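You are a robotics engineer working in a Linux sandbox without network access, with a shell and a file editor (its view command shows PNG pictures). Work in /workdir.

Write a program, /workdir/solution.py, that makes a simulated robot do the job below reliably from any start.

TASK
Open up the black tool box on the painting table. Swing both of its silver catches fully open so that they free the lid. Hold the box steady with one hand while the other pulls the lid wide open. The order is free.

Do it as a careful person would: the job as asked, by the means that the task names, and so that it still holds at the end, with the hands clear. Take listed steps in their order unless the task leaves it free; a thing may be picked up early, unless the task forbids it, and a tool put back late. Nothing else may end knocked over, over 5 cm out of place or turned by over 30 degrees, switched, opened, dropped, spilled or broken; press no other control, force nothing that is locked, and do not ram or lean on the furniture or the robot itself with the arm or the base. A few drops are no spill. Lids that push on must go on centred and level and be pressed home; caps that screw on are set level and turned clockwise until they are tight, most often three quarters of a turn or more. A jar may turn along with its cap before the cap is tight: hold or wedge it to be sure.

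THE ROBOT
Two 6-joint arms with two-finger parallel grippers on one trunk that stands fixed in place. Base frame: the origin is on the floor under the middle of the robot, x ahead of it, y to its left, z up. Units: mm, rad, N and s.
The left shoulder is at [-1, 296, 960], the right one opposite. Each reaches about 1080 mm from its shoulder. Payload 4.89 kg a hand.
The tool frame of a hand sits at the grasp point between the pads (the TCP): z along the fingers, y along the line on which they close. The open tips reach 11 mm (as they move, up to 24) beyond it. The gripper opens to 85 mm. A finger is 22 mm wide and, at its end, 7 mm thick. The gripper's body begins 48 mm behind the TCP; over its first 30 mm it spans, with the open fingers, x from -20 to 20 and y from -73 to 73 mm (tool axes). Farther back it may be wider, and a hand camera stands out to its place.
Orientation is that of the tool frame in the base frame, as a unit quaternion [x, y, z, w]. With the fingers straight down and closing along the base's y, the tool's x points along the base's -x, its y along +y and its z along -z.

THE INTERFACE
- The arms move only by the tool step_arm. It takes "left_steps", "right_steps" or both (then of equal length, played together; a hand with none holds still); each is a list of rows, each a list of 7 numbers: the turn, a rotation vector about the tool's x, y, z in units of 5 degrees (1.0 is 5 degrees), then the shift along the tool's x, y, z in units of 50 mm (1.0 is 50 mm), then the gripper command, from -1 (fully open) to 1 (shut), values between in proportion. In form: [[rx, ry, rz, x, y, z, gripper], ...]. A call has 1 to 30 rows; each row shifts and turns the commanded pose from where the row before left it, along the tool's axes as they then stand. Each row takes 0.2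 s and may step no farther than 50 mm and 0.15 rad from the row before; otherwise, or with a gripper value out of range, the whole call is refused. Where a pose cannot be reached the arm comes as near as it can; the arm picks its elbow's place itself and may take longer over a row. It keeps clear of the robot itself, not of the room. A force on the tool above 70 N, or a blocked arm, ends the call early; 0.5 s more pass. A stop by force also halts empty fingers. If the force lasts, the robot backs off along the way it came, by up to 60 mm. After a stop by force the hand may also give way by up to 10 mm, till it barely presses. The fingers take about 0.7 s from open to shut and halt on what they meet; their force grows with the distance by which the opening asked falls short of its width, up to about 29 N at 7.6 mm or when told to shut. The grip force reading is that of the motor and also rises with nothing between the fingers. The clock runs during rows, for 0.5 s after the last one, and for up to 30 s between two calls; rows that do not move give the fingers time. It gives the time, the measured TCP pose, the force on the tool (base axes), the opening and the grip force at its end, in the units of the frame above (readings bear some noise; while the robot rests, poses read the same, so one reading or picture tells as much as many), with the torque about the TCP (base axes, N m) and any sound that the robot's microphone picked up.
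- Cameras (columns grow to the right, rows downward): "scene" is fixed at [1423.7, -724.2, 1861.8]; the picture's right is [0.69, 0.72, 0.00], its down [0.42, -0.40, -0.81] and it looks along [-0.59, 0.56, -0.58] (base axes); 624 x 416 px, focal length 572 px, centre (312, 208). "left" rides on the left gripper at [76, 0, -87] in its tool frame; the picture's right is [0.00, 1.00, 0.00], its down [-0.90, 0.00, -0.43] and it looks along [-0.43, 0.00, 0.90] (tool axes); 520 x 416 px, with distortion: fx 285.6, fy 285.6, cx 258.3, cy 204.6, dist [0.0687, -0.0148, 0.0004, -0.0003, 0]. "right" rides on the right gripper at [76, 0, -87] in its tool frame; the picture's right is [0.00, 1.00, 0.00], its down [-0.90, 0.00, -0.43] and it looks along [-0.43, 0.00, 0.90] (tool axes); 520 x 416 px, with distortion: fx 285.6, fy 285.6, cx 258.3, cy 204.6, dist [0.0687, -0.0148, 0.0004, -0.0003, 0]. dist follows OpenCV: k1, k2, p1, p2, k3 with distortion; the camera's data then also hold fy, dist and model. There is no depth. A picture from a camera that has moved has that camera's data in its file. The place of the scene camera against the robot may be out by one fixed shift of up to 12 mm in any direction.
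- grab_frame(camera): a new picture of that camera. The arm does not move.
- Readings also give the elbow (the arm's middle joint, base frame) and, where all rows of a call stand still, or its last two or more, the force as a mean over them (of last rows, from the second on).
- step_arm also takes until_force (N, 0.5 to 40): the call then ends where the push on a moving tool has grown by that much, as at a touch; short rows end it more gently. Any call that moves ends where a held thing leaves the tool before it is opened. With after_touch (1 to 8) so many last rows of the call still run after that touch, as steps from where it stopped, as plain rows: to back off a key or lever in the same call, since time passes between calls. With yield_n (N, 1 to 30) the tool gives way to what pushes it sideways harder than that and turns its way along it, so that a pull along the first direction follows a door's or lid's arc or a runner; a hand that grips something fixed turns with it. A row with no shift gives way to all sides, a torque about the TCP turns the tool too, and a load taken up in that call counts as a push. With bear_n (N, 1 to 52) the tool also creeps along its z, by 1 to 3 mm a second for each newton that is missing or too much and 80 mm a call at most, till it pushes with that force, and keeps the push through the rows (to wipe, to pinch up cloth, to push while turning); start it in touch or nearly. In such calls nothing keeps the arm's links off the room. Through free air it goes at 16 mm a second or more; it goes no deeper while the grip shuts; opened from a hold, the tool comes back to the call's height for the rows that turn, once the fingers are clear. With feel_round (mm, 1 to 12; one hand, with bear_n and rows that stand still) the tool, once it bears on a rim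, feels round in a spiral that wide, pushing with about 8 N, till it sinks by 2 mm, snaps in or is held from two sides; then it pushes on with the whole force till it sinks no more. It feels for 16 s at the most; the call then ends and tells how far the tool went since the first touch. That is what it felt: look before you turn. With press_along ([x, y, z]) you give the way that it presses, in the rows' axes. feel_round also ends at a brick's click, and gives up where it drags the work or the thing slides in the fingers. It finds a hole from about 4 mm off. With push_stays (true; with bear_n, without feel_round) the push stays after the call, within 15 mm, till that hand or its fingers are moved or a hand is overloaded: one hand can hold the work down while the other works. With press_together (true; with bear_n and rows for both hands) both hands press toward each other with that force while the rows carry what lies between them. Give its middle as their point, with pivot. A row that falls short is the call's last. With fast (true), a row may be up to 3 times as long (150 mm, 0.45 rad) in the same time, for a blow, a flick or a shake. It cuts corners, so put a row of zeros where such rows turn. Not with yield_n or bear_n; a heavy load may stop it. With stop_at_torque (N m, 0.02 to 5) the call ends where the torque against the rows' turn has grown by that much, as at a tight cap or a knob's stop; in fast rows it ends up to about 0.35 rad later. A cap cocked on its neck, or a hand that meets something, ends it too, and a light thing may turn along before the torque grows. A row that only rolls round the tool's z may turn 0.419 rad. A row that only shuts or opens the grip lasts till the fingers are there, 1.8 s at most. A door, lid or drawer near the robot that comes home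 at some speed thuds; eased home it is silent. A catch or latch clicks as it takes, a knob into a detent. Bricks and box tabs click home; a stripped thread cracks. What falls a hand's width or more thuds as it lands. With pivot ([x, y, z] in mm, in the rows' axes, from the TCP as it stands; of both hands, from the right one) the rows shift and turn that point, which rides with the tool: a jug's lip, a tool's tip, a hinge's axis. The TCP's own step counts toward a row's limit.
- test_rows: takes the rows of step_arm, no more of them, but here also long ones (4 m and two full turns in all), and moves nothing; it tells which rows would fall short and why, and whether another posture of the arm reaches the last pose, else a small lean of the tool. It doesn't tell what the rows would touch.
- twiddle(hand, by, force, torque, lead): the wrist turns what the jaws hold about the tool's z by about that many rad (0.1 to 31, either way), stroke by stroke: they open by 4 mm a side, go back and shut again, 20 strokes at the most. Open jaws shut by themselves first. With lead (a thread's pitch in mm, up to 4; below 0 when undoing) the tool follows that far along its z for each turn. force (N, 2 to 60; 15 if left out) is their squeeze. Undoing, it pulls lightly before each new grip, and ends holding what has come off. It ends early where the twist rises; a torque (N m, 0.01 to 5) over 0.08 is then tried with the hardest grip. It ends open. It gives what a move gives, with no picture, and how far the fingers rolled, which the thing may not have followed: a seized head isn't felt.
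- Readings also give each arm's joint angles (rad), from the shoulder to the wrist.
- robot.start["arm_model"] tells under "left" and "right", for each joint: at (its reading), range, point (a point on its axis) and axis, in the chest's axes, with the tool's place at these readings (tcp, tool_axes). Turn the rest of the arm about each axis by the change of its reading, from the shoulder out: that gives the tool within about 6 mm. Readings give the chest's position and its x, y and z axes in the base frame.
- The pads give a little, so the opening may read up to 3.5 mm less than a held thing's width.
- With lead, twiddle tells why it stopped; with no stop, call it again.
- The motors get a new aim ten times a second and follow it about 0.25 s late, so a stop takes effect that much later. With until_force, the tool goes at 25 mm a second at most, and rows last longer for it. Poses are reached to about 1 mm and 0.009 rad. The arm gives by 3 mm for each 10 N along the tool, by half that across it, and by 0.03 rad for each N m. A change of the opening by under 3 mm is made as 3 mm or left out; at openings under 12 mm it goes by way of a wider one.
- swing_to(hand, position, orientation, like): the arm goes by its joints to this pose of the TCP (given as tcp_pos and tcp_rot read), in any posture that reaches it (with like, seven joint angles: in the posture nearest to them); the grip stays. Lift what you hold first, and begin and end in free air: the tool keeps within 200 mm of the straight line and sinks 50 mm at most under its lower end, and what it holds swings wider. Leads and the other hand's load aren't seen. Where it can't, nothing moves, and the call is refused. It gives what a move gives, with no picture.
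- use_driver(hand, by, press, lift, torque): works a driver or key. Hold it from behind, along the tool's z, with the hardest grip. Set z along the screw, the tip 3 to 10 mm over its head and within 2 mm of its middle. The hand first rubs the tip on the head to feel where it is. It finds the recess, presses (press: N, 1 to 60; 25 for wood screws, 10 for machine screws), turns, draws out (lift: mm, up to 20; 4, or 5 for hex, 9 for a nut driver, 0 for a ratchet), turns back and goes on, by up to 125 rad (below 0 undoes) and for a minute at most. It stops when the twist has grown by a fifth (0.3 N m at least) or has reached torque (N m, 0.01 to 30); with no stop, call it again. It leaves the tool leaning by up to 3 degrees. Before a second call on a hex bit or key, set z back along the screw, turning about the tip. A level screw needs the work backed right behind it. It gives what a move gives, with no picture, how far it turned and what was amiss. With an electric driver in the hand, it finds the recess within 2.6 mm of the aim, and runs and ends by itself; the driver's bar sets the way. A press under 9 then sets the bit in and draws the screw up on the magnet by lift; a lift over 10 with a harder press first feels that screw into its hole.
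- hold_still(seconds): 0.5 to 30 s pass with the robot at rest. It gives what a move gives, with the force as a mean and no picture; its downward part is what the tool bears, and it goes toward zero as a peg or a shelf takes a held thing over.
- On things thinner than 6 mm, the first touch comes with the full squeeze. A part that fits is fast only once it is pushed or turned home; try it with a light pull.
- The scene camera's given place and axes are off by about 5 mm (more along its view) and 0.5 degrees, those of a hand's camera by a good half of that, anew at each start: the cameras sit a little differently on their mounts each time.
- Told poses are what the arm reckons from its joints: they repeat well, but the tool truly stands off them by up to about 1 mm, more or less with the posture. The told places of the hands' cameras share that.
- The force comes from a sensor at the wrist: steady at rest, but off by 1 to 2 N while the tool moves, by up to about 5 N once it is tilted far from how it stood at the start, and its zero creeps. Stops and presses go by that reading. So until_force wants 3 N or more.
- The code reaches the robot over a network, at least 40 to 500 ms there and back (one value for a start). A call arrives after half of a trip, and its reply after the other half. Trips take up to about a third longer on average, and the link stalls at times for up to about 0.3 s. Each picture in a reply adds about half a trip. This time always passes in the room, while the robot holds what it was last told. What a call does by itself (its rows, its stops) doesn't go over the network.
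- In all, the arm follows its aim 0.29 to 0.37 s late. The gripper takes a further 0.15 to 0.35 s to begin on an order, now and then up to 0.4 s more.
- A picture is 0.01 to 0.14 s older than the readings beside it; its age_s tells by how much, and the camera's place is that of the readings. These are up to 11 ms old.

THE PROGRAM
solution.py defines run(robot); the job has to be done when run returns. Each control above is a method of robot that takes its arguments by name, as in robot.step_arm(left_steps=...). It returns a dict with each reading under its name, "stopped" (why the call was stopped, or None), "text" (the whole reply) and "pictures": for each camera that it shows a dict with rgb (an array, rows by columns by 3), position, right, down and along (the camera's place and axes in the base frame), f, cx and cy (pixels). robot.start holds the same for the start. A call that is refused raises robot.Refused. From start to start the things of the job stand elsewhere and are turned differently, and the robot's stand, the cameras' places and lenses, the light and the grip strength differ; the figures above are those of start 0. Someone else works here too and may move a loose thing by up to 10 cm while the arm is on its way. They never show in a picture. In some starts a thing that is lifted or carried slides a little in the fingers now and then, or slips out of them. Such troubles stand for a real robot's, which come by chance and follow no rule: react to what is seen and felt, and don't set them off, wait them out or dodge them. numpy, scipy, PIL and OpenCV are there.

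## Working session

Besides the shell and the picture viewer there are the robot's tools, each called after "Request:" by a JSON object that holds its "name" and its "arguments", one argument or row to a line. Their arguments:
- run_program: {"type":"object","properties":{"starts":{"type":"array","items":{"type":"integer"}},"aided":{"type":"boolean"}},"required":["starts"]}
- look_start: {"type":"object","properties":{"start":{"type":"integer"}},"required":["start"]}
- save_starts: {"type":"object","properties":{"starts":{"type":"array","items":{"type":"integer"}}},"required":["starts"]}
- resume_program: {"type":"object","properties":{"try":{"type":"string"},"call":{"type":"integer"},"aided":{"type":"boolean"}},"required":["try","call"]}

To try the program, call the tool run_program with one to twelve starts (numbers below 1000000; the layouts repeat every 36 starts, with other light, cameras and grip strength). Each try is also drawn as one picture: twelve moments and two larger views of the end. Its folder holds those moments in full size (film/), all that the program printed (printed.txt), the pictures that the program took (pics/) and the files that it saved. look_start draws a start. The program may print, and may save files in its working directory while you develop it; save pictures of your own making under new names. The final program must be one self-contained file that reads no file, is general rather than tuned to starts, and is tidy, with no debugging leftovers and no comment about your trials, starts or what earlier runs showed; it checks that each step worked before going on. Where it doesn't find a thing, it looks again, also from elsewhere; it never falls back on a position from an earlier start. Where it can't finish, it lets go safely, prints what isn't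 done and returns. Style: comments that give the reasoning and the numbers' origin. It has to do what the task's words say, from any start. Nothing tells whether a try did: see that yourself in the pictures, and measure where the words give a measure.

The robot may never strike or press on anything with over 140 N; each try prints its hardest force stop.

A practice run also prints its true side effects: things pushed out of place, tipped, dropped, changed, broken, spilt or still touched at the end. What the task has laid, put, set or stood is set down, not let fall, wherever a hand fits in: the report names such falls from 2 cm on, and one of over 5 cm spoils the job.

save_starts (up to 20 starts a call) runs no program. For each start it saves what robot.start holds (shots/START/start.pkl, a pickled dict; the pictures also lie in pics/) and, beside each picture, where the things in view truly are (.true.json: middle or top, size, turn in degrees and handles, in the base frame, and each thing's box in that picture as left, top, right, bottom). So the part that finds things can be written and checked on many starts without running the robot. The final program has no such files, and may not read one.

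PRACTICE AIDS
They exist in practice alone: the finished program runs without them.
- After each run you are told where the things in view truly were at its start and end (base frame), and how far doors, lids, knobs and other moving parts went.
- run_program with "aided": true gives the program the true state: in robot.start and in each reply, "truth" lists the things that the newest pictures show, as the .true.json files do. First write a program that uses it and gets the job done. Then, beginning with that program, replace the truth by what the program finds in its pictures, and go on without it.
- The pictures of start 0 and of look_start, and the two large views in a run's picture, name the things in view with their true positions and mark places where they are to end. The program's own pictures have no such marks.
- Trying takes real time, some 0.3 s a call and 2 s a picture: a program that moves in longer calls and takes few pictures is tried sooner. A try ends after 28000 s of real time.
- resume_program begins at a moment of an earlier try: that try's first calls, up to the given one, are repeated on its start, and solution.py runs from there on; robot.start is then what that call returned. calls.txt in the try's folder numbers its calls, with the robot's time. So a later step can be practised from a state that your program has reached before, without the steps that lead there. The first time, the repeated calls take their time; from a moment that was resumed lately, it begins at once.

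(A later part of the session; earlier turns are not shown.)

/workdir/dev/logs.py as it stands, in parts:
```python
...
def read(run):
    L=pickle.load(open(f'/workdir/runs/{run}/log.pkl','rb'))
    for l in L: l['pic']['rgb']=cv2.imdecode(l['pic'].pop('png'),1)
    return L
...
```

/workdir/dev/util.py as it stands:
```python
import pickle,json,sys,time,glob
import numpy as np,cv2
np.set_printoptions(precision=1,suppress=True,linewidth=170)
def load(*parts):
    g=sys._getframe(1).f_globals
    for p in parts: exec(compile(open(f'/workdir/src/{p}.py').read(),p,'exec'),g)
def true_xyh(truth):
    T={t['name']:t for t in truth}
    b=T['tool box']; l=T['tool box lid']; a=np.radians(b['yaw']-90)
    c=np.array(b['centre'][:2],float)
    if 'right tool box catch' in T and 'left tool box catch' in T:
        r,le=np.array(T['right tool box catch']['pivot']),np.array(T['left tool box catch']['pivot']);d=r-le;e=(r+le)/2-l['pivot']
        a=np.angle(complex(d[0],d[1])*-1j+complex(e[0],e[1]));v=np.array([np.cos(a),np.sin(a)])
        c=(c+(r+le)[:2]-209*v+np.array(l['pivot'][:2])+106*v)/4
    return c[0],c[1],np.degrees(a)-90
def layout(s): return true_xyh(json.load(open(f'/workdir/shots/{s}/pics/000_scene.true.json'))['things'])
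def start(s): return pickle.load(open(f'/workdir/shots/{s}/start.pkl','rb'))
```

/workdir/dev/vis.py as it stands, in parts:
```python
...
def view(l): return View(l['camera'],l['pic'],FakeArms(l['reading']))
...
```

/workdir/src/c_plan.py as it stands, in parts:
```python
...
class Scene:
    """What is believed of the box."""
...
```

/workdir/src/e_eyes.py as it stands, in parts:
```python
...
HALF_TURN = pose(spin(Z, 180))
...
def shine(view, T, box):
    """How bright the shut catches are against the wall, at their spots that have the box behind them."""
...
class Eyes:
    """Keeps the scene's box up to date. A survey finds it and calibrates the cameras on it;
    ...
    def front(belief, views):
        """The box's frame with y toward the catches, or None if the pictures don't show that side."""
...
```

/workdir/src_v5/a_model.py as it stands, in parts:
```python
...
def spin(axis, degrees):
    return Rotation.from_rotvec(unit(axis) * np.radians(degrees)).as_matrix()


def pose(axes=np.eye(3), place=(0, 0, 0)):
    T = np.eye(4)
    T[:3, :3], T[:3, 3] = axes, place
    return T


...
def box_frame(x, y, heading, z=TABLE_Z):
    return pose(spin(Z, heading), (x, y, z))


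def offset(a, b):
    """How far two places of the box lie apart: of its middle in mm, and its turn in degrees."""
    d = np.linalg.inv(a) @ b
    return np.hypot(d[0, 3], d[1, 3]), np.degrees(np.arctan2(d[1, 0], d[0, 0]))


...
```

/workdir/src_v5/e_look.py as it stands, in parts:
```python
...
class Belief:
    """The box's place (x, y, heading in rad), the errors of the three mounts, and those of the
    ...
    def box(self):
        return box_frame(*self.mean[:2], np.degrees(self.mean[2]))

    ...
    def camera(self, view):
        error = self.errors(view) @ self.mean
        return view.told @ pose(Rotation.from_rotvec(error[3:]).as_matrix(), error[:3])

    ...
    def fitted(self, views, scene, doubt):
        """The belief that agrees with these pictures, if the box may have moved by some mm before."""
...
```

```bash
cd /workdir && cat > dev/t_front.py <<'EOF'
from vis import *
import multiprocessing as mp
cv2.setNumThreads(1)
def test(run):
    L=read(run); i=0
    while i<len(L):
        g=[L[i]]; i+=1
        while i<len(L) and L[i]['camera']!='scene': g.append(L[i]); i+=1
        if g[0]['tag']=='survey' and len(g)>=7 and i<len(L):
            vs=[view(l) for l in g]; sc=Scene(box_frame(*L[i]['xyh'])); out=[]
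            for turn in (0,180):
                b=Belief(sc.box@pose(spin(Z,turn))).fitted(vs,sc,20)
                f=Eyes.front(b,vs)
                out.append('None' if f is None else 'ok' if abs(offset(f,sc.box)[1])<20 else 'WRONG')
            b=Belief(sc.box).fitted(vs,sc,20)
            r=[np.concatenate([shine(v,b.camera(v),bx) for v in vs]) for bx in (b.box,b.box@HALF_TURN)]
            return run,out,['%d:%.2f'%(len(x),x.mean() if len(x) else 0) for x in r]
    return run,'no survey'
if __name__=='__main__':
    runs=sorted(p.split('/')[-2] for p in glob.glob('/workdir/runs/*/log.pkl'))
    with mp.Pool(4) as P:
        for r in P.imap(test,runs): print(*r,flush=True)
EOF
cd dev && timeout 550 python3 t_front.py
```

```text
019_start0 no survey
019_start13 no survey
019_start7 no survey
024_start13 no survey
024_start19 no survey
024_start31 no survey
024_start7 no survey
026_start73 no survey
026_start74 no survey
026_start75 no survey
026_start76 no survey
026_start77 no survey
026_start80 no survey
026_start82 no survey
026_start83 no survey
026_start86 no survey
026_start88 no survey
026_start89 no survey
026_start95 no survey
027_start114 ['ok', 'ok'] ['56:2.95', '221:0.85']
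027_start117 ['ok', 'ok'] ['193:2.62', '0:0.00']
027_start120 ['ok', 'ok'] ['56:2.53', '211:0.82']
027_start126 ['ok', 'ok'] ['56:3.22', '132:0.83']
027_start128 ['ok', 'ok'] ['56:2.48', '114:0.86']
027_start130 ['ok', 'ok'] ['112:2.43', '0:0.00']
027_start133 ['ok', 'ok'] ['168:2.82', '0:0.00']
027_start134 ['ok', 'ok'] ['56:3.22', '73:0.91']
027_start136 ['ok', 'ok'] ['280:2.37', '0:0.00']
027_start140 ['ok', 'ok'] ['56:2.60', '168:0.82']
027_start141 ['ok', 'ok'] ['278:2.13', '0:0.00']
027_start143 ['ok', 'ok'] ['140:2.22', '0:0.00']
028_start146 ['ok', 'ok'] ['56:2.37', '117:0.83']
028_start153 ['ok', 'ok'] ['196:2.77', '0:0.00']
028_start156 ['WRONG', 'WRONG'] ['56:1.22', '184:1.46']
028_start165 ['ok', 'ok'] ['215:2.11', '0:0.00']
028_start166 ['ok', 'ok'] ['112:2.36', '0:0.00']
028_start168 ['ok', 'ok'] ['196:2.08', '0:0.00']
028_start169 ['ok', 'ok'] ['168:2.96', '0:0.00']
028_start171 ['ok', 'ok'] ['80:3.21', '1:0.35']
028_start172 ['ok', 'ok'] ['336:2.26', '0:0.00']
028_start173 ['ok', 'ok'] ['535:2.17', '0:0.00']
028_start178 ['ok', 'ok'] ['56:3.32', '56:0.78']
028_start179 ['ok', 'ok'] ['88:2.23', '0:0.00']
029_start169 ['ok', 'ok'] ['168:2.95', '0:0.00']
029_start179 ['ok', 'ok'] ['87:2.22', '0:0.00']
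030_start146 ['ok', 'ok'] ['56:2.37', '117:0.83']
030_start153 ['ok', 'ok'] ['196:2.76', '0:0.00']
030_start168 ['ok', 'ok'] ['196:2.09', '0:0.00']
030_start169 ['ok', 'ok'] ['168:2.93', '0:0.00']
030_start171 ['ok', 'ok'] ['84:3.29', '0:0.00']
030_start172 ['ok', 'ok'] ['336:2.29', '0:0.00']
030_start178 ['ok', 'ok'] ['56:3.33', '56:0.79']
030_start179 ['ok', 'ok'] ['89:2.21', '0:0.00']
032_start199 ['ok', 'ok'] ['56:3.15', '224:0.91']
```

```bash
cd /workdir/dev && python3 - <<'EOF'
from vis import *
L=read('028_start156')
for i,l in enumerate(L[:24]): print(i,l['tag'],l['camera'],np.round(l['xyh'],1),l['state'])
EOF
head -40 /workdir/runs/028_start156/printed.txt
```

```text
0 survey scene [780.   0.   0.] [0.0, 0.0, 0.0]
1 survey left [780.   0.   0.] [0.0, 0.0, 0.0]
2 survey right [780.   0.   0.] [0.0, 0.0, 0.0]
3 survey left [714.7 232.7  91.5] [0.0, 0.0, 0.0]
4 survey left [714.7 232.7  91.5] [0.0, 0.0, 0.0]
5 survey right [714.7 232.7  91.5] [0.0, 0.0, 0.0]
6 survey right [714.7 232.7  91.5] [0.0, 0.0, 0.0]
7 follow scene [777.6 166.6 -80.4] [0.0, 0.0, 0.0]
8 follow left [777.6 166.6 -80.4] [0.0, 0.0, 0.0]
9 follow right [777.6 166.6 -80.4] [0.0, 0.0, 0.0]
10 survey scene [710.8 243.2 -88.4] [0.0, 0.0, 0.0]
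11 survey left [710.8 243.2 -88.4] [0.0, 0.0, 0.0]
12 survey right [710.8 243.2 -88.4] [0.0, 0.0, 0.0]
13 survey left [714.6 232.1 -88.4] [0.0, 0.0, 0.0]
14 survey left [714.6 232.1 -88.4] [0.0, 0.0, 0.0]
15 survey right [714.6 232.1 -88.4] [0.0, 0.0, 0.0]
16 survey right [714.6 232.1 -88.4] [0.0, 0.0, 0.0]
17 follow scene [715.6 234.5 -88.4] [0.0, 0.0, 0.0]
18 follow left [715.6 234.5 -88.4] [0.0, 0.0, 0.0]
19 follow right [715.6 234.5 -88.4] [0.0, 0.0, 0.0]
20 follow scene [715.9 234.4 -88.5] [0.0, 0.0, 0.0]
21 follow left [715.9 234.4 -88.5] [0.0, 0.0, 0.0]
22 follow scene [715.9 234.5 -88.5] [0.0, 70.0, 0.0]
23 follow left [715.9 234.5 -88.5] [0.0, 70.0, 0.0]
> survey 51.4  [715.6 234.8 -88.4] 119/125/0 101/102/0 35/35/0 111/136/0 105/131/0 116/138/0 117/133/0 
*** fault moved
> follow 66.5 False [-86.7 -53.   -8. ] 16/203/60 167/186/0 164/184/0 151/194/0 29/131/1 167/186/0 
Setback: the box isn't where it was
> survey 121.1  [715.6 234.5 -88.4] 116/126/0 64/65/0 37/37/0 95/124/0 92/119/0 86/107/0 78/91/0 
> follow 132.7 True [ 0.1  0.3 -0.1] 152/183/0 
> follow 138.4 True [-0.2  0.   0.1] 117/125/0 
r press -1.0 F[-1 1 43] w0; l tab -0.9 F[0 6 27] w0; l snap 4.5 F[0 10 22] w0; l freed -0.6 F[0 11 7] w0; l stop -3.1 F[2 -1 16] w0
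> follow 191.8 True [0.1 0.2 0.1] 135/167/0 
> follow 197.5 True [ 0.2  0.1 -0. ] 97/116/0 
r press -0.9 F[3 2 42] w0; l tab -1.6 F[1 2 26] w0; l snap 8.3 F[2 10 24] w0; l freed 3.3 F[2 12 10] w0; l stop -0.1 F[-1 1 15] w0
lid 6.8 right [-0.8 -0.1 -0.6] holder [-230.   35.] [ 1.   0.  -0.3] [0.3 0.  1. ] 17
> follow 253.8 True [-0.4  0.4 -0.2] 151/162/0 
r engaged F[1 0 1] w22; l brace 0.1 F[-2 3 -1] w0; r ajar F[4 1 -7] w22; l ajar F[-6 3 -1] w0; l rim -0.7 F[-3 5 19] w0
r leg F[-2 4 -6] w22; l 104 F[-3 5 18] w0
r leg F[-5 6 -5] w22; l 104 F[-1 2 19] w0
> see_lid 313.3  [-0.  0. -0.] 114/227/44 224/279/0 105.0
The catches and the lid are open.
```

Request:
{"name": "run_program", "arguments": {
  "starts": [224,226,231,232,233,237,239,240,243,245,246,250]
}}

```text
start 224: the program ran to its end; ended at 263 s after 97 calls; force stops 0; side effects: none; picture: runs/034_start224/film.png
truly, at the start (base frame, mm): left tool box catch middle [767.0, 38.0, 1046.0], turned to 0.0 degrees (shut 0.0, open 70.0); right tool box catch middle [617.0, -171.0, 1046.0], turned to 0.0 degrees (shut 0.0, open 70.0); tool box middle [784.0, -132.0, 961.0], turned -126.0 degrees; tool box lid middle [781.0, -130.0, 1086.0], turned to -0.0 degrees (shut 0.0, open 105.0)
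truly, at the end (base frame, mm): left tool box catch middle [746.0, 55.0, 1014.0], turned to 70.0 degrees (shut 0.0, open 70.0); right tool box catch middle [594.0, -154.0, 1014.0], turned to 70.0 degrees (shut 0.0, open 70.0); tool box middle [786.0, -134.0, 962.0], turned -126.0 degrees; tool box lid middle [927.0, -237.0, 1139.0], turned to 105.0 degrees (shut 0.0, open 105.0)
truly, parts that move: left tool box catch turns from 0 (shut) to 70 (open) degrees: 0 at the start, 0 to 70 on the way, 70 at the end; right tool box catch turns from 0 (shut) to 70 (open) degrees: 0 at the start, 0 to 70 on the way, 70 at the end; tool box lid turns from 0 (shut) to 105 (open) degrees: -0 at the start, -0 to 105 on the way, 105 at the end
The catches and the lid are open.

start 226: the program ran to its end; ended at 242 s after 96 calls; force stops 0; side effects: none; picture: runs/034_start226/film.png
truly, at the start (base frame, mm): left tool box catch middle [563.0, 51.0, 1046.0], turned to 0.0 degrees (shut 0.0, open 70.0); right tool box catch middle [721.0, -153.0, 1046.0], turned to 0.0 degrees (shut 0.0, open 70.0); tool box middle [731.0, 18.0, 961.0], turned -52.0 degrees; tool box lid middle [728.0, 16.0, 1086.0], turned to -0.0 degrees (shut 0.0, open 105.0)
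truly, at the end (base frame, mm): left tool box catch middle [542.0, 36.0, 1014.0], turned to 70.0 degrees (shut 0.0, open 70.0); right tool box catch middle [697.0, -170.0, 1014.0], turned to 70.0 degrees (shut 0.0, open 70.0); tool box middle [734.0, 20.0, 962.0], turned -53.0 degrees; tool box lid middle [874.0, 125.0, 1139.0], turned to 105.0 degrees (shut 0.0, open 105.0)
truly, parts that move: left tool box catch turns from 0 (shut) to 70 (open) degrees: 0 at the start, 0 to 70 on the way, 70 at the end; right tool box catch turns from 0 (shut) to 70 (open) degrees: 0 at the start, 0 to 70 on the way, 70 at the end; tool box lid turns from 0 (shut) to 105 (open) degrees: -0 at the start, -0 to 105 on the way, 105 at the end
The catches and the lid are open.

start 231: the program ran to its end; ended at 296 s after 99 calls; force stops 0; side effects: none; picture: runs/034_start231/film.png
truly, at the start (base frame, mm): left tool box catch middle [914.0, 83.0, 1046.0], turned to 0.0 degrees (shut 0.0, open 70.0); right tool box catch middle [657.0, 78.0, 1046.0], turned to 0.0 degrees (shut 0.0, open 70.0); tool box middle [788.0, -32.0, 961.0], turned -179.0 degrees; tool box lid middle [788.0, -29.0, 1086.0], turned to -0.0 degrees (shut 0.0, open 105.0)
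truly, at the end (base frame, mm): left tool box catch middle [913.0, 116.0, 1014.0], turned to 70.0 degrees (shut 0.0, open 70.0); right tool box catch middle [655.0, 108.0, 1014.0], turned to 70.0 degrees (shut 0.0, open 70.0); tool box middle [789.0, -31.0, 962.0], turned -178.0 degrees; tool box lid middle [795.0, -206.0, 1139.0], turned to 105.0 degrees (shut 0.0, open 105.0)
truly, parts that move: left tool box catch turns from 0 (shut) to 70 (open) degrees: 0 at the start, 0 to 70 on the way, 70 at the end; right tool box catch turns from 0 (shut) to 70 (open) degrees: 0 at the start, 0 to 70 on the way, 70 at the end; tool box lid turns from 0 (shut) to 105 (open) degrees: -0 at the start, -0 to 105 on the way, 105 at the end
The catches and the lid are open.

start 232: the program ran to its end; ended at 261 s after 96 calls; force stops 0; side effects: none; picture: runs/034_start232/film.png
truly, at the start (base frame, mm): left tool box catch middle [783.0, 218.0, 1046.0], turned to 0.0 degrees (shut 0.0, open 70.0); right tool box catch middle [603.0, 33.0, 1046.0], turned to 0.0 degrees (shut 0.0, open 70.0); tool box middle [774.0, 47.0, 961.0], turned -134.0 degrees; tool box lid middle [772.0, 49.0, 1086.0], turned to -0.0 degrees (shut 0.0, open 105.0)
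truly, at the end (base frame, mm): left tool box catch middle [760.0, 240.0, 1014.0], turned to 70.0 degrees (shut 0.0, open 70.0); right tool box catch middle [583.0, 54.0, 1014.0], turned to 70.0 degrees (shut 0.0, open 70.0); tool box middle [775.0, 48.0, 962.0], turned -134.0 degrees; tool box lid middle [902.0, -73.0, 1139.0], turned to 105.0 degrees (shut 0.0, open 105.0)
truly, parts that move: left tool box catch turns from 0 (shut) to 70 (open) degrees: 0 at the start, 0 to 70 on the way, 70 at the end; right tool box catch turns from 0 (shut) to 70 (open) degrees: 0 at the start, 0 to 70 on the way, 70 at the end; tool box lid turns from 0 (shut) to 105 (open) degrees: -0 at the start, -0 to 105 on the way, 105 at the end
The catches and the lid are open.

start 233: the program ran to its end; ended at 253 s after 98 calls; force stops 0; side effects: none; picture: runs/034_start233/film.png
truly, at the start (base frame, mm): left tool box catch middle [935.0, 6.0, 1046.0], turned to 0.0 degrees (shut 0.0, open 70.0); right tool box catch middle [684.0, 62.0, 1046.0], turned to 0.0 degrees (shut 0.0, open 70.0); tool box middle [785.0, -76.0, 961.0], turned 167.0 degrees; tool box lid middle [786.0, -73.0, 1086.0], turned to -0.0 degrees (shut 0.0, open 105.0)
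truly, at the end (base frame, mm): left tool box catch middle [942.0, 28.0, 1014.0], turned to 70.0 degrees (shut 0.0, open 70.0); right tool box catch middle [692.0, 89.0, 1014.0], turned to 70.0 degrees (shut 0.0, open 70.0); tool box middle [783.0, -81.0, 962.0], turned 166.0 degrees; tool box lid middle [741.0, -250.0, 1139.0], turned to 105.0 degrees (shut 0.0, open 105.0)
truly, parts that move: left tool box catch turns from 0 (shut) to 70 (open) degrees: 0 at the start, 0 to 70 on the way, 70 at the end; right tool box catch turns from 0 (shut) to 70 (open) degrees: 0 at the start, 0 to 70 on the way, 70 at the end; tool box lid turns from 0 (shut) to 105 (open) degrees: -0 at the start, -0 to 105 on the way, 105 at the end
The catches and the lid are open.

start 237: the program ran to its end; ended at 273 s after 95 calls; force stops 0; side effects: none; picture: runs/034_start237/film.png
truly, at the start (base frame, mm): left tool box catch middle [601.0, 141.0, 1046.0], turned to 0.0 degrees (shut 0.0, open 70.0); right tool box catch middle [753.0, -68.0, 1046.0], turned to 0.0 degrees (shut 0.0, open 70.0); tool box middle [768.0, 103.0, 961.0], turned -54.0 degrees; tool box lid middle [765.0, 101.0, 1086.0], turned to -0.0 degrees (shut 0.0, open 105.0)
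truly, at the end (base frame, mm): left tool box catch middle [579.0, 126.0, 1014.0], turned to 70.0 degrees (shut 0.0, open 70.0); right tool box catch middle [729.0, -84.0, 1014.0], turned to 70.0 degrees (shut 0.0, open 70.0); tool box middle [771.0, 105.0, 962.0], turned -55.0 degrees; tool box lid middle [913.0, 206.0, 1139.0], turned to 105.0 degrees (shut 0.0, open 105.0)
truly, parts that move: left tool box catch turns from 0 (shut) to 70 (open) degrees: 0 at the start, 0 to 70 on the way, 70 at the end; right tool box catch turns from 0 (shut) to 70 (open) degrees: 0 at the start, 0 to 70 on the way, 70 at the end; tool box lid turns from 0 (shut) to 105 (open) degrees: -0 at the start, -0 to 105 on the way, 105 at the end
The catches and the lid are open.

start 239: the program ran to its end; ended at 262 s after 97 calls; force stops 0; side effects: none; picture: runs/034_start239/film.png
truly, at the start (base frame, mm): left tool box catch middle [553.0, -107.0, 1046.0], turned to 0.0 degrees (shut 0.0, open 70.0); right tool box catch middle [552.0, -365.0, 1046.0], turned to 0.0 degrees (shut 0.0, open 70.0); tool box middle [665.0, -236.0, 961.0], turned -90.0 degrees; tool box lid middle [662.0, -236.0, 1086.0], turned to -0.0 degrees (shut 0.0, open 105.0)
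truly, at the end (base frame, mm): left tool box catch middle [525.0, -106.0, 1014.0], turned to 70.0 degrees (shut 0.0, open 70.0); right tool box catch middle [524.0, -363.0, 1014.0], turned to 70.0 degrees (shut 0.0, open 70.0); tool box middle [668.0, -235.0, 962.0], turned -90.0 degrees; tool box lid middle [843.0, -236.0, 1139.0], turned to 105.0 degrees (shut 0.0, open 105.0)
truly, parts that move: left tool box catch turns from 0 (shut) to 70 (open) degrees: 0 at the start, 0 to 70 on the way, 70 at the end; right tool box catch turns from 0 (shut) to 70 (open) degrees: 0 at the start, 0 to 70 on the way, 70 at the end; tool box lid turns from 0 (shut) to 105 (open) degrees: -0 at the start, -0 to 105 on the way, 105 at the end
The catches and the lid are open.

start 240: the program ran to its end; ended at 269 s after 93 calls; force stops 0; side effects: none; picture: runs/034_start240/film.png
truly, at the start (base frame, mm): left tool box catch middle [677.0, -37.0, 1046.0], turned to 0.0 degrees (shut 0.0, open 70.0); right tool box catch middle [866.0, -212.0, 1046.0], turned to 0.0 degrees (shut 0.0, open 70.0); tool box middle [848.0, -42.0, 961.0], turned -43.0 degrees; tool box lid middle [846.0, -45.0, 1086.0], turned to -0.0 degrees (shut 0.0, open 105.0)
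truly, at the end (base frame, mm): left tool box catch middle [657.0, -60.0, 1014.0], turned to 70.0 degrees (shut 0.0, open 70.0); right tool box catch middle [845.0, -236.0, 1014.0], turned to 70.0 degrees (shut 0.0, open 70.0); tool box middle [849.0, -43.0, 962.0], turned -43.0 degrees; tool box lid middle [969.0, 85.0, 1139.0], turned to 105.0 degrees (shut 0.0, open 105.0)
truly, parts that move: left tool box catch turns from 0 (shut) to 70 (open) degrees: 0 at the start, 0 to 70 on the way, 70 at the end; right tool box catch turns from 0 (shut) to 70 (open) degrees: 0 at the start, 0 to 70 on the way, 70 at the end; tool box lid turns from 0 (shut) to 105 (open) degrees: -0 at the start, -0 to 105 on the way, 105 at the end
The catches and the lid are open.

start 243: the program ran to its end; ended at 274 s after 99 calls; force stops 0; side effects: none; picture: runs/034_start243/film.png
truly, at the start (base frame, mm): left tool box catch middle [723.0, -25.0, 1046.0], turned to 0.0 degrees (shut 0.0, open 70.0); right tool box catch middle [980.0, -6.0, 1046.0], turned to 0.0 degrees (shut 0.0, open 70.0); tool box middle [843.0, 97.0, 961.0], turned 4.0 degrees; tool box lid middle [843.0, 94.0, 1086.0], turned to -0.0 degrees (shut 0.0, open 105.0)
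truly, at the end (base frame, mm): left tool box catch middle [727.0, -54.0, 1014.0], turned to 70.0 degrees (shut 0.0, open 70.0); right tool box catch middle [984.0, -29.0, 1014.0], turned to 70.0 degrees (shut 0.0, open 70.0); tool box middle [842.0, 101.0, 962.0], turned 5.0 degrees; tool box lid middle [825.0, 275.0, 1139.0], turned to 105.0 degrees (shut 0.0, open 105.0)
truly, parts that move: left tool box catch turns from 0 (shut) to 70 (open) degrees: 0 at the start, 0 to 70 on the way, 70 at the end; right tool box catch turns from 0 (shut) to 70 (open) degrees: 0 at the start, 0 to 70 on the way, 70 at the end; tool box lid turns from 0 (shut) to 105 (open) degrees: -0 at the start, -0 to 105 on the way, 105 at the end; hot-air gun switch turns from 0 (shut) to 50 (open) degrees: -0 at the start, -0 to -0 on the way, -0 at the end
The catches and the lid are open.

start 245: the program ran to its end; ended at 249 s after 95 calls; force stops 0; side effects: none; picture: runs/034_start245/film.png
truly, at the start (base frame, mm): left tool box catch middle [716.0, 81.0, 1046.0], turned to 0.0 degrees (shut 0.0, open 70.0); right tool box catch middle [670.0, -173.0, 1046.0], turned to 0.0 degrees (shut 0.0, open 70.0); tool box middle [804.0, -66.0, 961.0], turned -100.0 degrees; tool box lid middle [801.0, -66.0, 1086.0], turned to -0.0 degrees (shut 0.0, open 105.0)
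truly, at the end (base frame, mm): left tool box catch middle [691.0, 86.0, 1014.0], turned to 70.0 degrees (shut 0.0, open 70.0); right tool box catch middle [643.0, -167.0, 1014.0], turned to 70.0 degrees (shut 0.0, open 70.0); tool box middle [808.0, -67.0, 962.0], turned -101.0 degrees; tool box lid middle [980.0, -100.0, 1139.0], turned to 105.0 degrees (shut 0.0, open 105.0)
truly, parts that move: left tool box catch turns from 0 (shut) to 70 (open) degrees: 0 at the start, 0 to 70 on the way, 70 at the end; right tool box catch turns from 0 (shut) to 70 (open) degrees: 0 at the start, 0 to 70 on the way, 70 at the end; tool box lid turns from 0 (shut) to 105 (open) degrees: -0 at the start, -0 to 105 on the way, 105 at the end
The catches and the lid are open.

start 246: the program ran to its end; ended at 255 s after 95 calls; force stops 0; side effects: none; picture: runs/034_start246/film.png
truly, at the start (base frame, mm): left tool box catch middle [722.0, -238.0, 1046.0], turned to 0.0 degrees (shut 0.0, open 70.0); right tool box catch middle [956.0, -131.0, 1046.0], turned to 0.0 degrees (shut 0.0, open 70.0); tool box middle [792.0, -82.0, 961.0], turned 25.0 degrees; tool box lid middle [793.0, -85.0, 1086.0], turned to -0.0 degrees (shut 0.0, open 105.0)
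truly, at the end (base frame, mm): left tool box catch middle [733.0, -264.0, 1014.0], turned to 70.0 degrees (shut 0.0, open 70.0); right tool box catch middle [967.0, -157.0, 1014.0], turned to 70.0 degrees (shut 0.0, open 70.0); tool box middle [791.0, -80.0, 962.0], turned 24.0 degrees; tool box lid middle [718.0, 79.0, 1139.0], turned to 105.0 degrees (shut 0.0, open 105.0)
truly, parts that move: left tool box catch turns from 0 (shut) to 70 (open) degrees: 0 at the start, 0 to 70 on the way, 70 at the end; right tool box catch turns from 0 (shut) to 70 (open) degrees: 0 at the start, 0 to 70 on the way, 70 at the end; tool box lid turns from 0 (shut) to 105 (open) degrees: -0 at the start, -0 to 105 on the way, 105 at the end
The catches and the lid are open.

start 250: the program ran to its end; ended at 251 s after 99 calls; force stops 0; side effects: none; picture: runs/034_start250/film.png
truly, at the start (base frame, mm): left tool box catch middle [654.0, 64.0, 1046.0], turned to 0.0 degrees (shut 0.0, open 70.0); right tool box catch middle [905.0, 122.0, 1046.0], turned to 0.0 degrees (shut 0.0, open 70.0); tool box middle [754.0, 203.0, 961.0], turned 13.0 degrees; tool box lid middle [755.0, 200.0, 1086.0], turned to -0.0 degrees (shut 0.0, open 105.0)
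truly, at the end (base frame, mm): left tool box catch middle [662.0, 35.0, 1014.0], turned to 70.0 degrees (shut 0.0, open 70.0); right tool box catch middle [912.0, 94.0, 1014.0], turned to 70.0 degrees (shut 0.0, open 70.0); tool box middle [754.0, 204.0, 962.0], turned 13.0 degrees; tool box lid middle [714.0, 374.0, 1139.0], turned to 105.0 degrees (shut 0.0, open 105.0)
truly, parts that move: left tool box catch turns from 0 (shut) to 70 (open) degrees: 0 at the start, 0 to 70 on the way, 70 at the end; right tool box catch turns from 0 (shut) to 70 (open) degrees: 0 at the start, 0 to 70 on the way, 70 at the end; tool box lid turns from 0 (shut) to 105 (open) degrees: -0 at the start, -0 to 105 on the way, 105 at the end; hot-air gun switch turns from 0 (shut) to 50 (open) degrees: -0 at the start, -0 to -0 on the way, -0 at the end
The catches and the lid are open.
```

Request:
{"name": "run_program", "arguments": {
  "starts": [199,1009,1027,1099,1008,1010,1019,1021,1022,1039,1135,1045]
}}

```text
start 199: the program ran to its end; ended at 367 s after 134 calls; force stops 0; side effects: none; picture: runs/035_start199/film.png
truly, at the start (base frame, mm): left tool box catch middle [939.0, 2.0, 1046.0], turned to 0.0 degrees (shut 0.0, open 70.0); right tool box catch middle [1045.0, 237.0, 1046.0], turned to 0.0 degrees (shut 0.0, open 70.0); tool box middle [889.0, 166.0, 961.0], turned 66.0 degrees; tool box lid middle [892.0, 164.0, 1086.0], turned to -0.0 degrees (shut 0.0, open 105.0)
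truly, at the end (base frame, mm): left tool box catch middle [942.0, -21.0, 1014.0], turned to 70.0 degrees (shut 0.0, open 70.0); right tool box catch middle [1075.0, 199.0, 1014.0], turned to 70.0 degrees (shut 0.0, open 70.0); tool box middle [886.0, 164.0, 962.0], turned 59.0 degrees; tool box lid middle [737.0, 255.0, 1139.0], turned to 105.0 degrees (shut 0.0, open 105.0)
truly, parts that move: left tool box catch turns from 0 (shut) to 70 (open) degrees: 0 at the start, 0 to 70 on the way, 70 at the end; right tool box catch turns from 0 (shut) to 70 (open) degrees: 0 at the start, 0 to 70 on the way, 70 at the end; tool box lid turns from 0 (shut) to 105 (open) degrees: -0 at the start, -0 to 105 on the way, 105 at the end
The catches and the lid are open.

start 1009: the program ran to its end; ended at 335 s after 129 calls; force stops 0; side effects: none; picture: runs/035_start1009/film.png
truly, at the start (base frame, mm): left tool box catch middle [951.0, -313.0, 1046.0], turned to 0.0 degrees (shut 0.0, open 70.0); right tool box catch middle [973.0, -56.0, 1046.0], turned to 0.0 degrees (shut 0.0, open 70.0); tool box middle [850.0, -175.0, 961.0], turned 85.0 degrees; tool box lid middle [853.0, -175.0, 1086.0], turned to -0.0 degrees (shut 0.0, open 105.0)
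truly, at the end (base frame, mm): left tool box catch middle [977.0, -315.0, 1014.0], turned to 70.0 degrees (shut 0.0, open 70.0); right tool box catch middle [998.0, -59.0, 1014.0], turned to 70.0 degrees (shut 0.0, open 70.0); tool box middle [845.0, -175.0, 962.0], turned 85.0 degrees; tool box lid middle [671.0, -161.0, 1139.0], turned to 105.0 degrees (shut 0.0, open 105.0)
truly, parts that move: left tool box catch turns from 0 (shut) to 70 (open) degrees: 0 at the start, 0 to 70 on the way, 70 at the end; right tool box catch turns from 0 (shut) to 70 (open) degrees: 0 at the start, 0 to 70 on the way, 70 at the end; tool box lid turns from 0 (shut) to 105 (open) degrees: -0 at the start, -0 to 105 on the way, 105 at the end
The catches and the lid are open.

start 1027: the program ran to its end; ended at 383 s after 134 calls; force stops 0; side effects: none; picture: runs/035_start1027/film.png
truly, at the start (base frame, mm): left tool box catch middle [939.0, 2.0, 1046.0], turned to 0.0 degrees (shut 0.0, open 70.0); right tool box catch middle [1045.0, 237.0, 1046.0], turned to 0.0 degrees (shut 0.0, open 70.0); tool box middle [889.0, 166.0, 961.0], turned 66.0 degrees; tool box lid middle [892.0, 164.0, 1086.0], turned to -0.0 degrees (shut 0.0, open 105.0)
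truly, at the end (base frame, mm): left tool box catch middle [943.0, -16.0, 1014.0], turned to 70.0 degrees (shut 0.0, open 70.0); right tool box catch middle [1073.0, 206.0, 1014.0], turned to 70.0 degrees (shut 0.0, open 70.0); tool box middle [884.0, 167.0, 962.0], turned 60.0 degrees; tool box lid middle [733.0, 255.0, 1139.0], turned to 105.0 degrees (shut 0.0, open 105.0)
truly, parts that move: left tool box catch turns from 0 (shut) to 70 (open) degrees: 0 at the start, 0 to 70 on the way, 70 at the end; right tool box catch turns from 0 (shut) to 70 (open) degrees: 0 at the start, 0 to 70 on the way, 70 at the end; tool box lid turns from 0 (shut) to 105 (open) degrees: -0 at the start, -0 to 105 on the way, 105 at the end
The catches and the lid are open.

start 1099: the program ran to its end; ended at 398 s after 135 calls; force stops 0; side effects: none; picture: runs/035_start1099/film.png
truly, at the start (base frame, mm): left tool box catch middle [939.0, 2.0, 1046.0], turned to 0.0 degrees (shut 0.0, open 70.0); right tool box catch middle [1045.0, 237.0, 1046.0], turned to 0.0 degrees (shut 0.0, open 70.0); tool box middle [889.0, 166.0, 961.0], turned 66.0 degrees; tool box lid middle [892.0, 164.0, 1086.0], turned to -0.0 degrees (shut 0.0, open 105.0)
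truly, at the end (base frame, mm): left tool box catch middle [922.0, -27.0, 1014.0], turned to 70.0 degrees (shut 0.0, open 70.0); right tool box catch middle [1079.0, 178.0, 1014.0], turned to 70.0 degrees (shut 0.0, open 70.0); tool box middle [886.0, 163.0, 962.0], turned 53.0 degrees; tool box lid middle [747.0, 269.0, 1139.0], turned to 105.0 degrees (shut 0.0, open 105.0)
truly, parts that move: left tool box catch turns from 0 (shut) to 70 (open) degrees: 0 at the start, 0 to 70 on the way, 70 at the end; right tool box catch turns from 0 (shut) to 70 (open) degrees: 0 at the start, 0 to 70 on the way, 70 at the end; tool box lid turns from 0 (shut) to 105 (open) degrees: -0 at the start, -0 to 105 on the way, 105 at the end
The catches and the lid are open.

start 1008: the program ran to its end; ended at 340 s after 128 calls; force stops 0; side effects: none; picture: runs/035_start1008/film.png
truly, at the start (base frame, mm): left tool box catch middle [956.0, -172.0, 1046.0], turned to 0.0 degrees (shut 0.0, open 70.0); right tool box catch middle [971.0, 85.0, 1046.0], turned to 0.0 degrees (shut 0.0, open 70.0); tool box middle [851.0, -37.0, 961.0], turned 87.0 degrees; tool box lid middle [854.0, -37.0, 1086.0], turned to -0.0 degrees (shut 0.0, open 105.0)
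truly, at the end (base frame, mm): left tool box catch middle [983.0, -170.0, 1014.0], turned to 70.0 degrees (shut 0.0, open 70.0); right tool box catch middle [996.0, 87.0, 1014.0], turned to 70.0 degrees (shut 0.0, open 70.0); tool box middle [846.0, -35.0, 962.0], turned 87.0 degrees; tool box lid middle [671.0, -26.0, 1139.0], turned to 105.0 degrees (shut 0.0, open 105.0)
truly, parts that move: left tool box catch turns from 0 (shut) to 70 (open) degrees: 0 at the start, 0 to 70 on the way, 70 at the end; right tool box catch turns from 0 (shut) to 70 (open) degrees: 0 at the start, 0 to 70 on the way, 70 at the end; tool box lid turns from 0 (shut) to 105 (open) degrees: -0 at the start, -0 to 105 on the way, 105 at the end
The catches and the lid are open.

start 1010: the program ran to its end; ended at 335 s after 127 calls; force stops 0; side effects: none; picture: runs/035_start1010/film.png
truly, at the start (base frame, mm): left tool box catch middle [966.0, -40.0, 1046.0], turned to 0.0 degrees (shut 0.0, open 70.0); right tool box catch middle [792.0, 150.0, 1046.0], turned to 0.0 degrees (shut 0.0, open 70.0); tool box middle [796.0, -21.0, 961.0], turned 132.0 degrees; tool box lid middle [798.0, -19.0, 1086.0], turned to -0.0 degrees (shut 0.0, open 105.0)
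truly, at the end (base frame, mm): left tool box catch middle [986.0, -20.0, 1014.0], turned to 70.0 degrees (shut 0.0, open 70.0); right tool box catch middle [813.0, 171.0, 1014.0], turned to 70.0 degrees (shut 0.0, open 70.0); tool box middle [793.0, -21.0, 962.0], turned 132.0 degrees; tool box lid middle [664.0, -138.0, 1139.0], turned to 105.0 degrees (shut 0.0, open 105.0)
truly, parts that move: left tool box catch turns from 0 (shut) to 70 (open) degrees: 0 at the start, 0 to 70 on the way, 70 at the end; right tool box catch turns from 0 (shut) to 70 (open) degrees: 0 at the start, 0 to 70 on the way, 70 at the end; tool box lid turns from 0 (shut) to 105 (open) degrees: -0 at the start, -0 to 105 on the way, 105 at the end
The catches and the lid are open.

start 1019: the program ran to its end; ended at 360 s after 128 calls; force stops 0; side effects: none; picture: runs/035_start1019/film.png
truly, at the start (base frame, mm): left tool box catch middle [745.0, -64.0, 1046.0], turned to 0.0 degrees (shut 0.0, open 70.0); right tool box catch middle [992.0, 10.0, 1046.0], turned to 0.0 degrees (shut 0.0, open 70.0); tool box middle [836.0, 81.0, 961.0], turned 17.0 degrees; tool box lid middle [837.0, 78.0, 1086.0], turned to -0.0 degrees (shut 0.0, open 105.0)
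truly, at the end (base frame, mm): left tool box catch middle [752.0, -95.0, 1014.0], turned to 70.0 degrees (shut 0.0, open 70.0); right tool box catch middle [998.0, -20.0, 1014.0], turned to 70.0 degrees (shut 0.0, open 70.0); tool box middle [833.0, 80.0, 962.0], turned 17.0 degrees; tool box lid middle [781.0, 247.0, 1139.0], turned to 105.0 degrees (shut 0.0, open 105.0)
truly, parts that move: left tool box catch turns from 0 (shut) to 70 (open) degrees: 0 at the start, 0 to 70 on the way, 70 at the end; right tool box catch turns from 0 (shut) to 70 (open) degrees: 0 at the start, 0 to 70 on the way, 70 at the end; tool box lid turns from 0 (shut) to 105 (open) degrees: -0 at the start, -0 to 105 on the way, 105 at the end
The catches and the lid are open.

start 1021: the program ran to its end; ended at 326 s after 128 calls; force stops 0; side effects: none; picture: runs/035_start1021/film.png
truly, at the start (base frame, mm): left tool box catch middle [983.0, -23.0, 1046.0], turned to 0.0 degrees (shut 0.0, open 70.0); right tool box catch middle [835.0, 188.0, 1046.0], turned to 0.0 degrees (shut 0.0, open 70.0); tool box middle [817.0, 18.0, 961.0], turned 125.0 degrees; tool box lid middle [820.0, 20.0, 1086.0], turned to -0.0 degrees (shut 0.0, open 105.0)
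truly, at the end (base frame, mm): left tool box catch middle [1007.0, 37.0, 1014.0], turned to 70.0 degrees (shut 0.0, open 70.0); right tool box catch middle [816.0, 210.0, 1014.0], turned to 70.0 degrees (shut 0.0, open 70.0); tool box middle [815.0, 17.0, 962.0], turned 138.0 degrees; tool box lid middle [698.0, -112.0, 1139.0], turned to 105.0 degrees (shut 0.0, open 105.0)
truly, parts that move: left tool box catch turns from 0 (shut) to 70 (open) degrees: 0 at the start, 0 to 70 on the way, 70 at the end; right tool box catch turns from 0 (shut) to 70 (open) degrees: 0 at the start, 0 to 70 on the way, 70 at the end; tool box lid turns from 0 (shut) to 105 (open) degrees: -0 at the start, -0 to 105 on the way, 105 at the end
The catches and the lid are open.

start 1022: the program ran to its end; ended at 340 s after 128 calls; force stops 0; side effects: none; picture: runs/035_start1022/film.png
truly, at the start (base frame, mm): left tool box catch middle [909.0, -55.0, 1046.0], turned to 0.0 degrees (shut 0.0, open 70.0); right tool box catch middle [894.0, 202.0, 1046.0], turned to 0.0 degrees (shut 0.0, open 70.0); tool box middle [789.0, 67.0, 961.0], turned 94.0 degrees; tool box lid middle [792.0, 67.0, 1086.0], turned to -0.0 degrees (shut 0.0, open 105.0)
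truly, at the end (base frame, mm): left tool box catch middle [934.0, -56.0, 1014.0], turned to 70.0 degrees (shut 0.0, open 70.0); right tool box catch middle [923.0, 201.0, 1014.0], turned to 70.0 degrees (shut 0.0, open 70.0); tool box middle [785.0, 67.0, 962.0], turned 92.0 degrees; tool box lid middle [610.0, 59.0, 1139.0], turned to 105.0 degrees (shut 0.0, open 105.0)
truly, parts that move: left tool box catch turns from 0 (shut) to 70 (open) degrees: 0 at the start, 0 to 70 on the way, 70 at the end; right tool box catch turns from 0 (shut) to 70 (open) degrees: 0 at the start, 0 to 70 on the way, 70 at the end; tool box lid turns from 0 (shut) to 105 (open) degrees: -0 at the start, -0 to 105 on the way, 105 at the end
The catches and the lid are open.

start 1039: the program ran to its end; ended at 328 s after 129 calls; force stops 0; side effects: none; picture: runs/035_start1039/film.png
truly, at the start (base frame, mm): left tool box catch middle [1022.0, -202.0, 1046.0], turned to 0.0 degrees (shut 0.0, open 70.0); right tool box catch middle [866.0, 4.0, 1046.0], turned to 0.0 degrees (shut 0.0, open 70.0); tool box middle [854.0, -167.0, 961.0], turned 127.0 degrees; tool box lid middle [857.0, -165.0, 1086.0], turned to -0.0 degrees (shut 0.0, open 105.0)
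truly, at the end (base frame, mm): left tool box catch middle [1042.0, -179.0, 1014.0], turned to 70.0 degrees (shut 0.0, open 70.0); right tool box catch middle [885.0, 25.0, 1014.0], turned to 70.0 degrees (shut 0.0, open 70.0); tool box middle [850.0, -164.0, 962.0], turned 128.0 degrees; tool box lid middle [711.0, -271.0, 1139.0], turned to 105.0 degrees (shut 0.0, open 105.0)
truly, parts that move: left tool box catch turns from 0 (shut) to 70 (open) degrees: 0 at the start, 0 to 70 on the way, 70 at the end; right tool box catch turns from 0 (shut) to 70 (open) degrees: 0 at the start, 0 to 70 on the way, 70 at the end; tool box lid turns from 0 (shut) to 105 (open) degrees: -0 at the start, -0 to 105 on the way, 105 at the end
The catches and the lid are open.

start 1135: the program ran to its end; ended at 341 s after 134 calls; force stops 0; side effects: none; picture: runs/035_start1135/film.png
truly, at the start (base frame, mm): left tool box catch middle [939.0, 2.0, 1046.0], turned to 0.0 degrees (shut 0.0, open 70.0); right tool box catch middle [1045.0, 237.0, 1046.0], turned to 0.0 degrees (shut 0.0, open 70.0); tool box middle [889.0, 166.0, 961.0], turned 66.0 degrees; tool box lid middle [892.0, 165.0, 1086.0], turned to -0.0 degrees (shut 0.0, open 105.0)
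truly, at the end (base frame, mm): left tool box catch middle [946.0, -19.0, 1014.0], turned to 70.0 degrees (shut 0.0, open 70.0); right tool box catch middle [1079.0, 202.0, 1014.0], turned to 70.0 degrees (shut 0.0, open 70.0); tool box middle [890.0, 166.0, 962.0], turned 59.0 degrees; tool box lid middle [740.0, 256.0, 1139.0], turned to 105.0 degrees (shut 0.0, open 105.0)
truly, parts that move: left tool box catch turns from 0 (shut) to 70 (open) degrees: 0 at the start, 0 to 70 on the way, 70 at the end; right tool box catch turns from 0 (shut) to 70 (open) degrees: 0 at the start, 0 to 70 on the way, 70 at the end; tool box lid turns from 0 (shut) to 105 (open) degrees: -0 at the start, -0 to 105 on the way, 105 at the end
The catches and the lid are open.

start 1045: the program ran to its end; ended at 328 s after 129 calls; force stops 0; side effects: none; picture: runs/035_start1045/film.png
truly, at the start (base frame, mm): left tool box catch middle [951.0, -313.0, 1046.0], turned to 0.0 degrees (shut 0.0, open 70.0); right tool box catch middle [973.0, -56.0, 1046.0], turned to 0.0 degrees (shut 0.0, open 70.0); tool box middle [850.0, -175.0, 961.0], turned 85.0 degrees; tool box lid middle [853.0, -175.0, 1086.0], turned to -0.0 degrees (shut 0.0, open 105.0)
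truly, at the end (base frame, mm): left tool box catch middle [976.0, -316.0, 1014.0], turned to 70.0 degrees (shut 0.0, open 70.0); right tool box catch middle [1000.0, -60.0, 1014.0], turned to 70.0 degrees (shut 0.0, open 70.0); tool box middle [845.0, -175.0, 962.0], turned 85.0 degrees; tool box lid middle [671.0, -159.0, 1139.0], turned to 105.0 degrees (shut 0.0, open 105.0)
truly, parts that move: left tool box catch turns from 0 (shut) to 70 (open) degrees: 0 at the start, 0 to 70 on the way, 70 at the end; right tool box catch turns from 0 (shut) to 70 (open) degrees: 0 at the start, 0 to 70 on the way, 70 at the end; tool box lid turns from 0 (shut) to 105 (open) degrees: -0 at the start, -0 to 105 on the way, 105 at the end
The catches and the lid are open.
```

View /workdir/runs/034_start243/film.png

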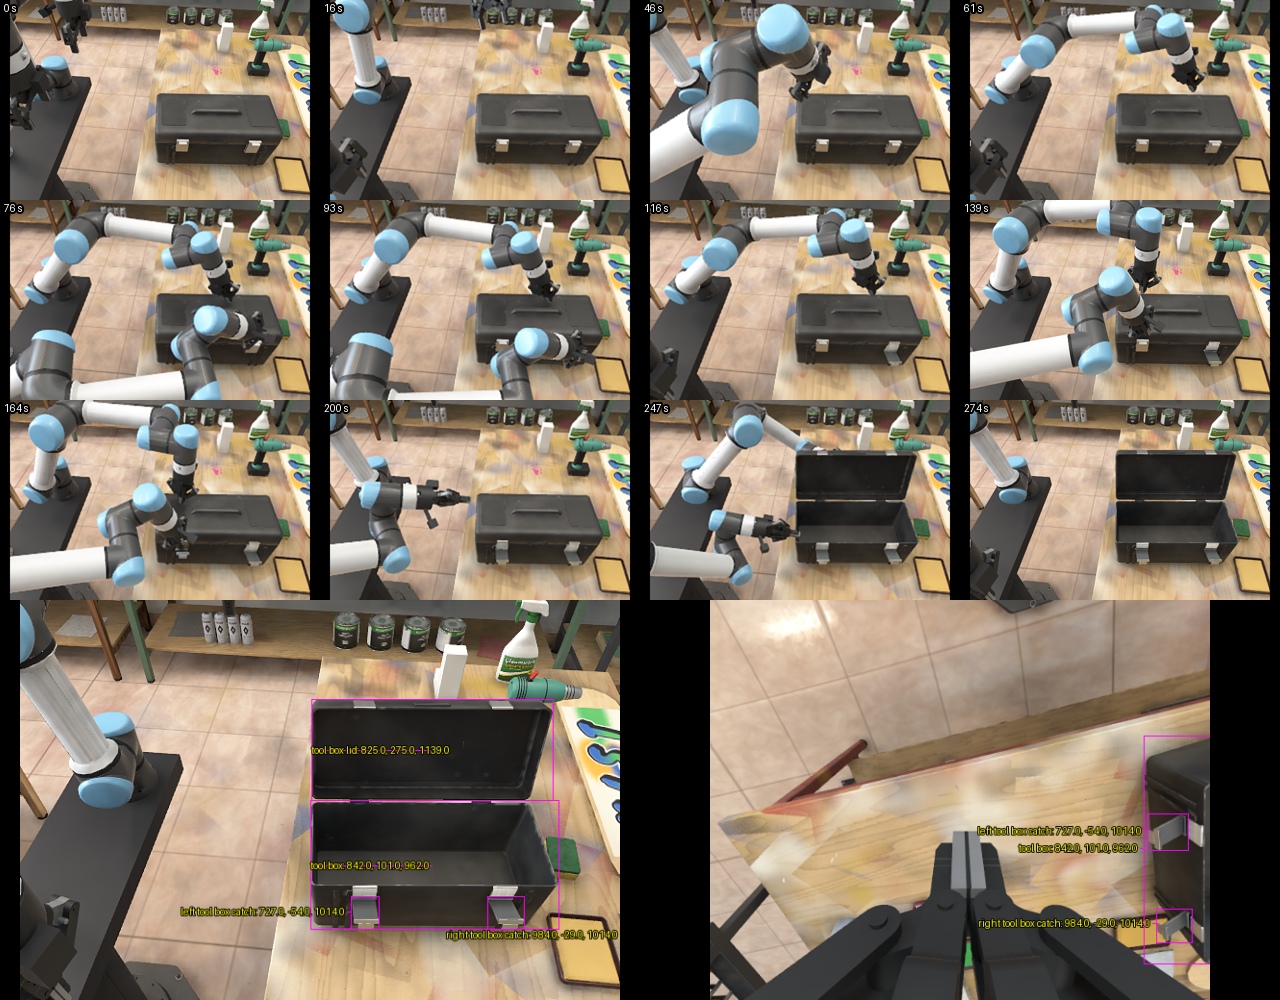

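View /workdir/runs/035_start1099/film.png

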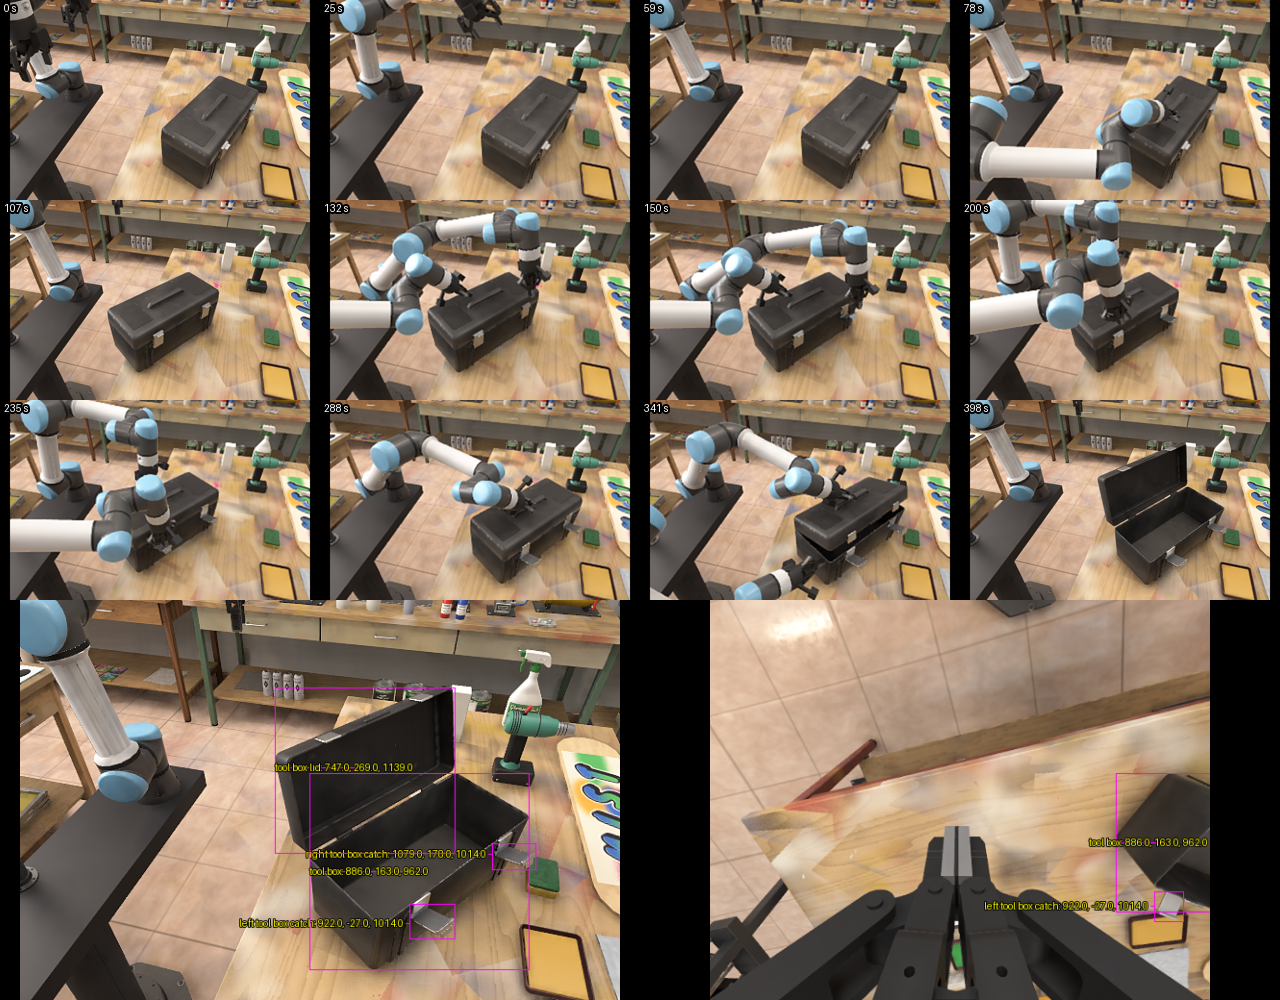

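```bash
cd /workdir && cp solution.py solution_final1.py && python3 -c "
import numpy as np
r=np.random.default_rng(77); L=r.permutation(36)
s=[int(36*r.integers(100,27000)+l) for l in L]
for i in range(3): print(s[12*i:12*i+12],[x%36 for x in s[12*i:12*i+12]])"
```

```text
[6370, 969441, 450614, 708391, 87723, 363728, 36733, 671730, 789993, 328704, 203392, 55001] [34, 33, 2, 19, 27, 20, 13, 6, 9, 24, 28, 29]
[789167, 911833, 263466, 424517, 778802, 405000, 431591, 807409, 653201, 700603, 947084, 787984] [11, 25, 18, 5, 14, 0, 23, 1, 17, 7, 32, 16]
[204483, 624466, 614771, 107158, 84081, 722812, 453990, 953832, 159812, 643623, 745879, 20222] [3, 10, 35, 22, 21, 4, 30, 12, 8, 15, 31, 26]
```

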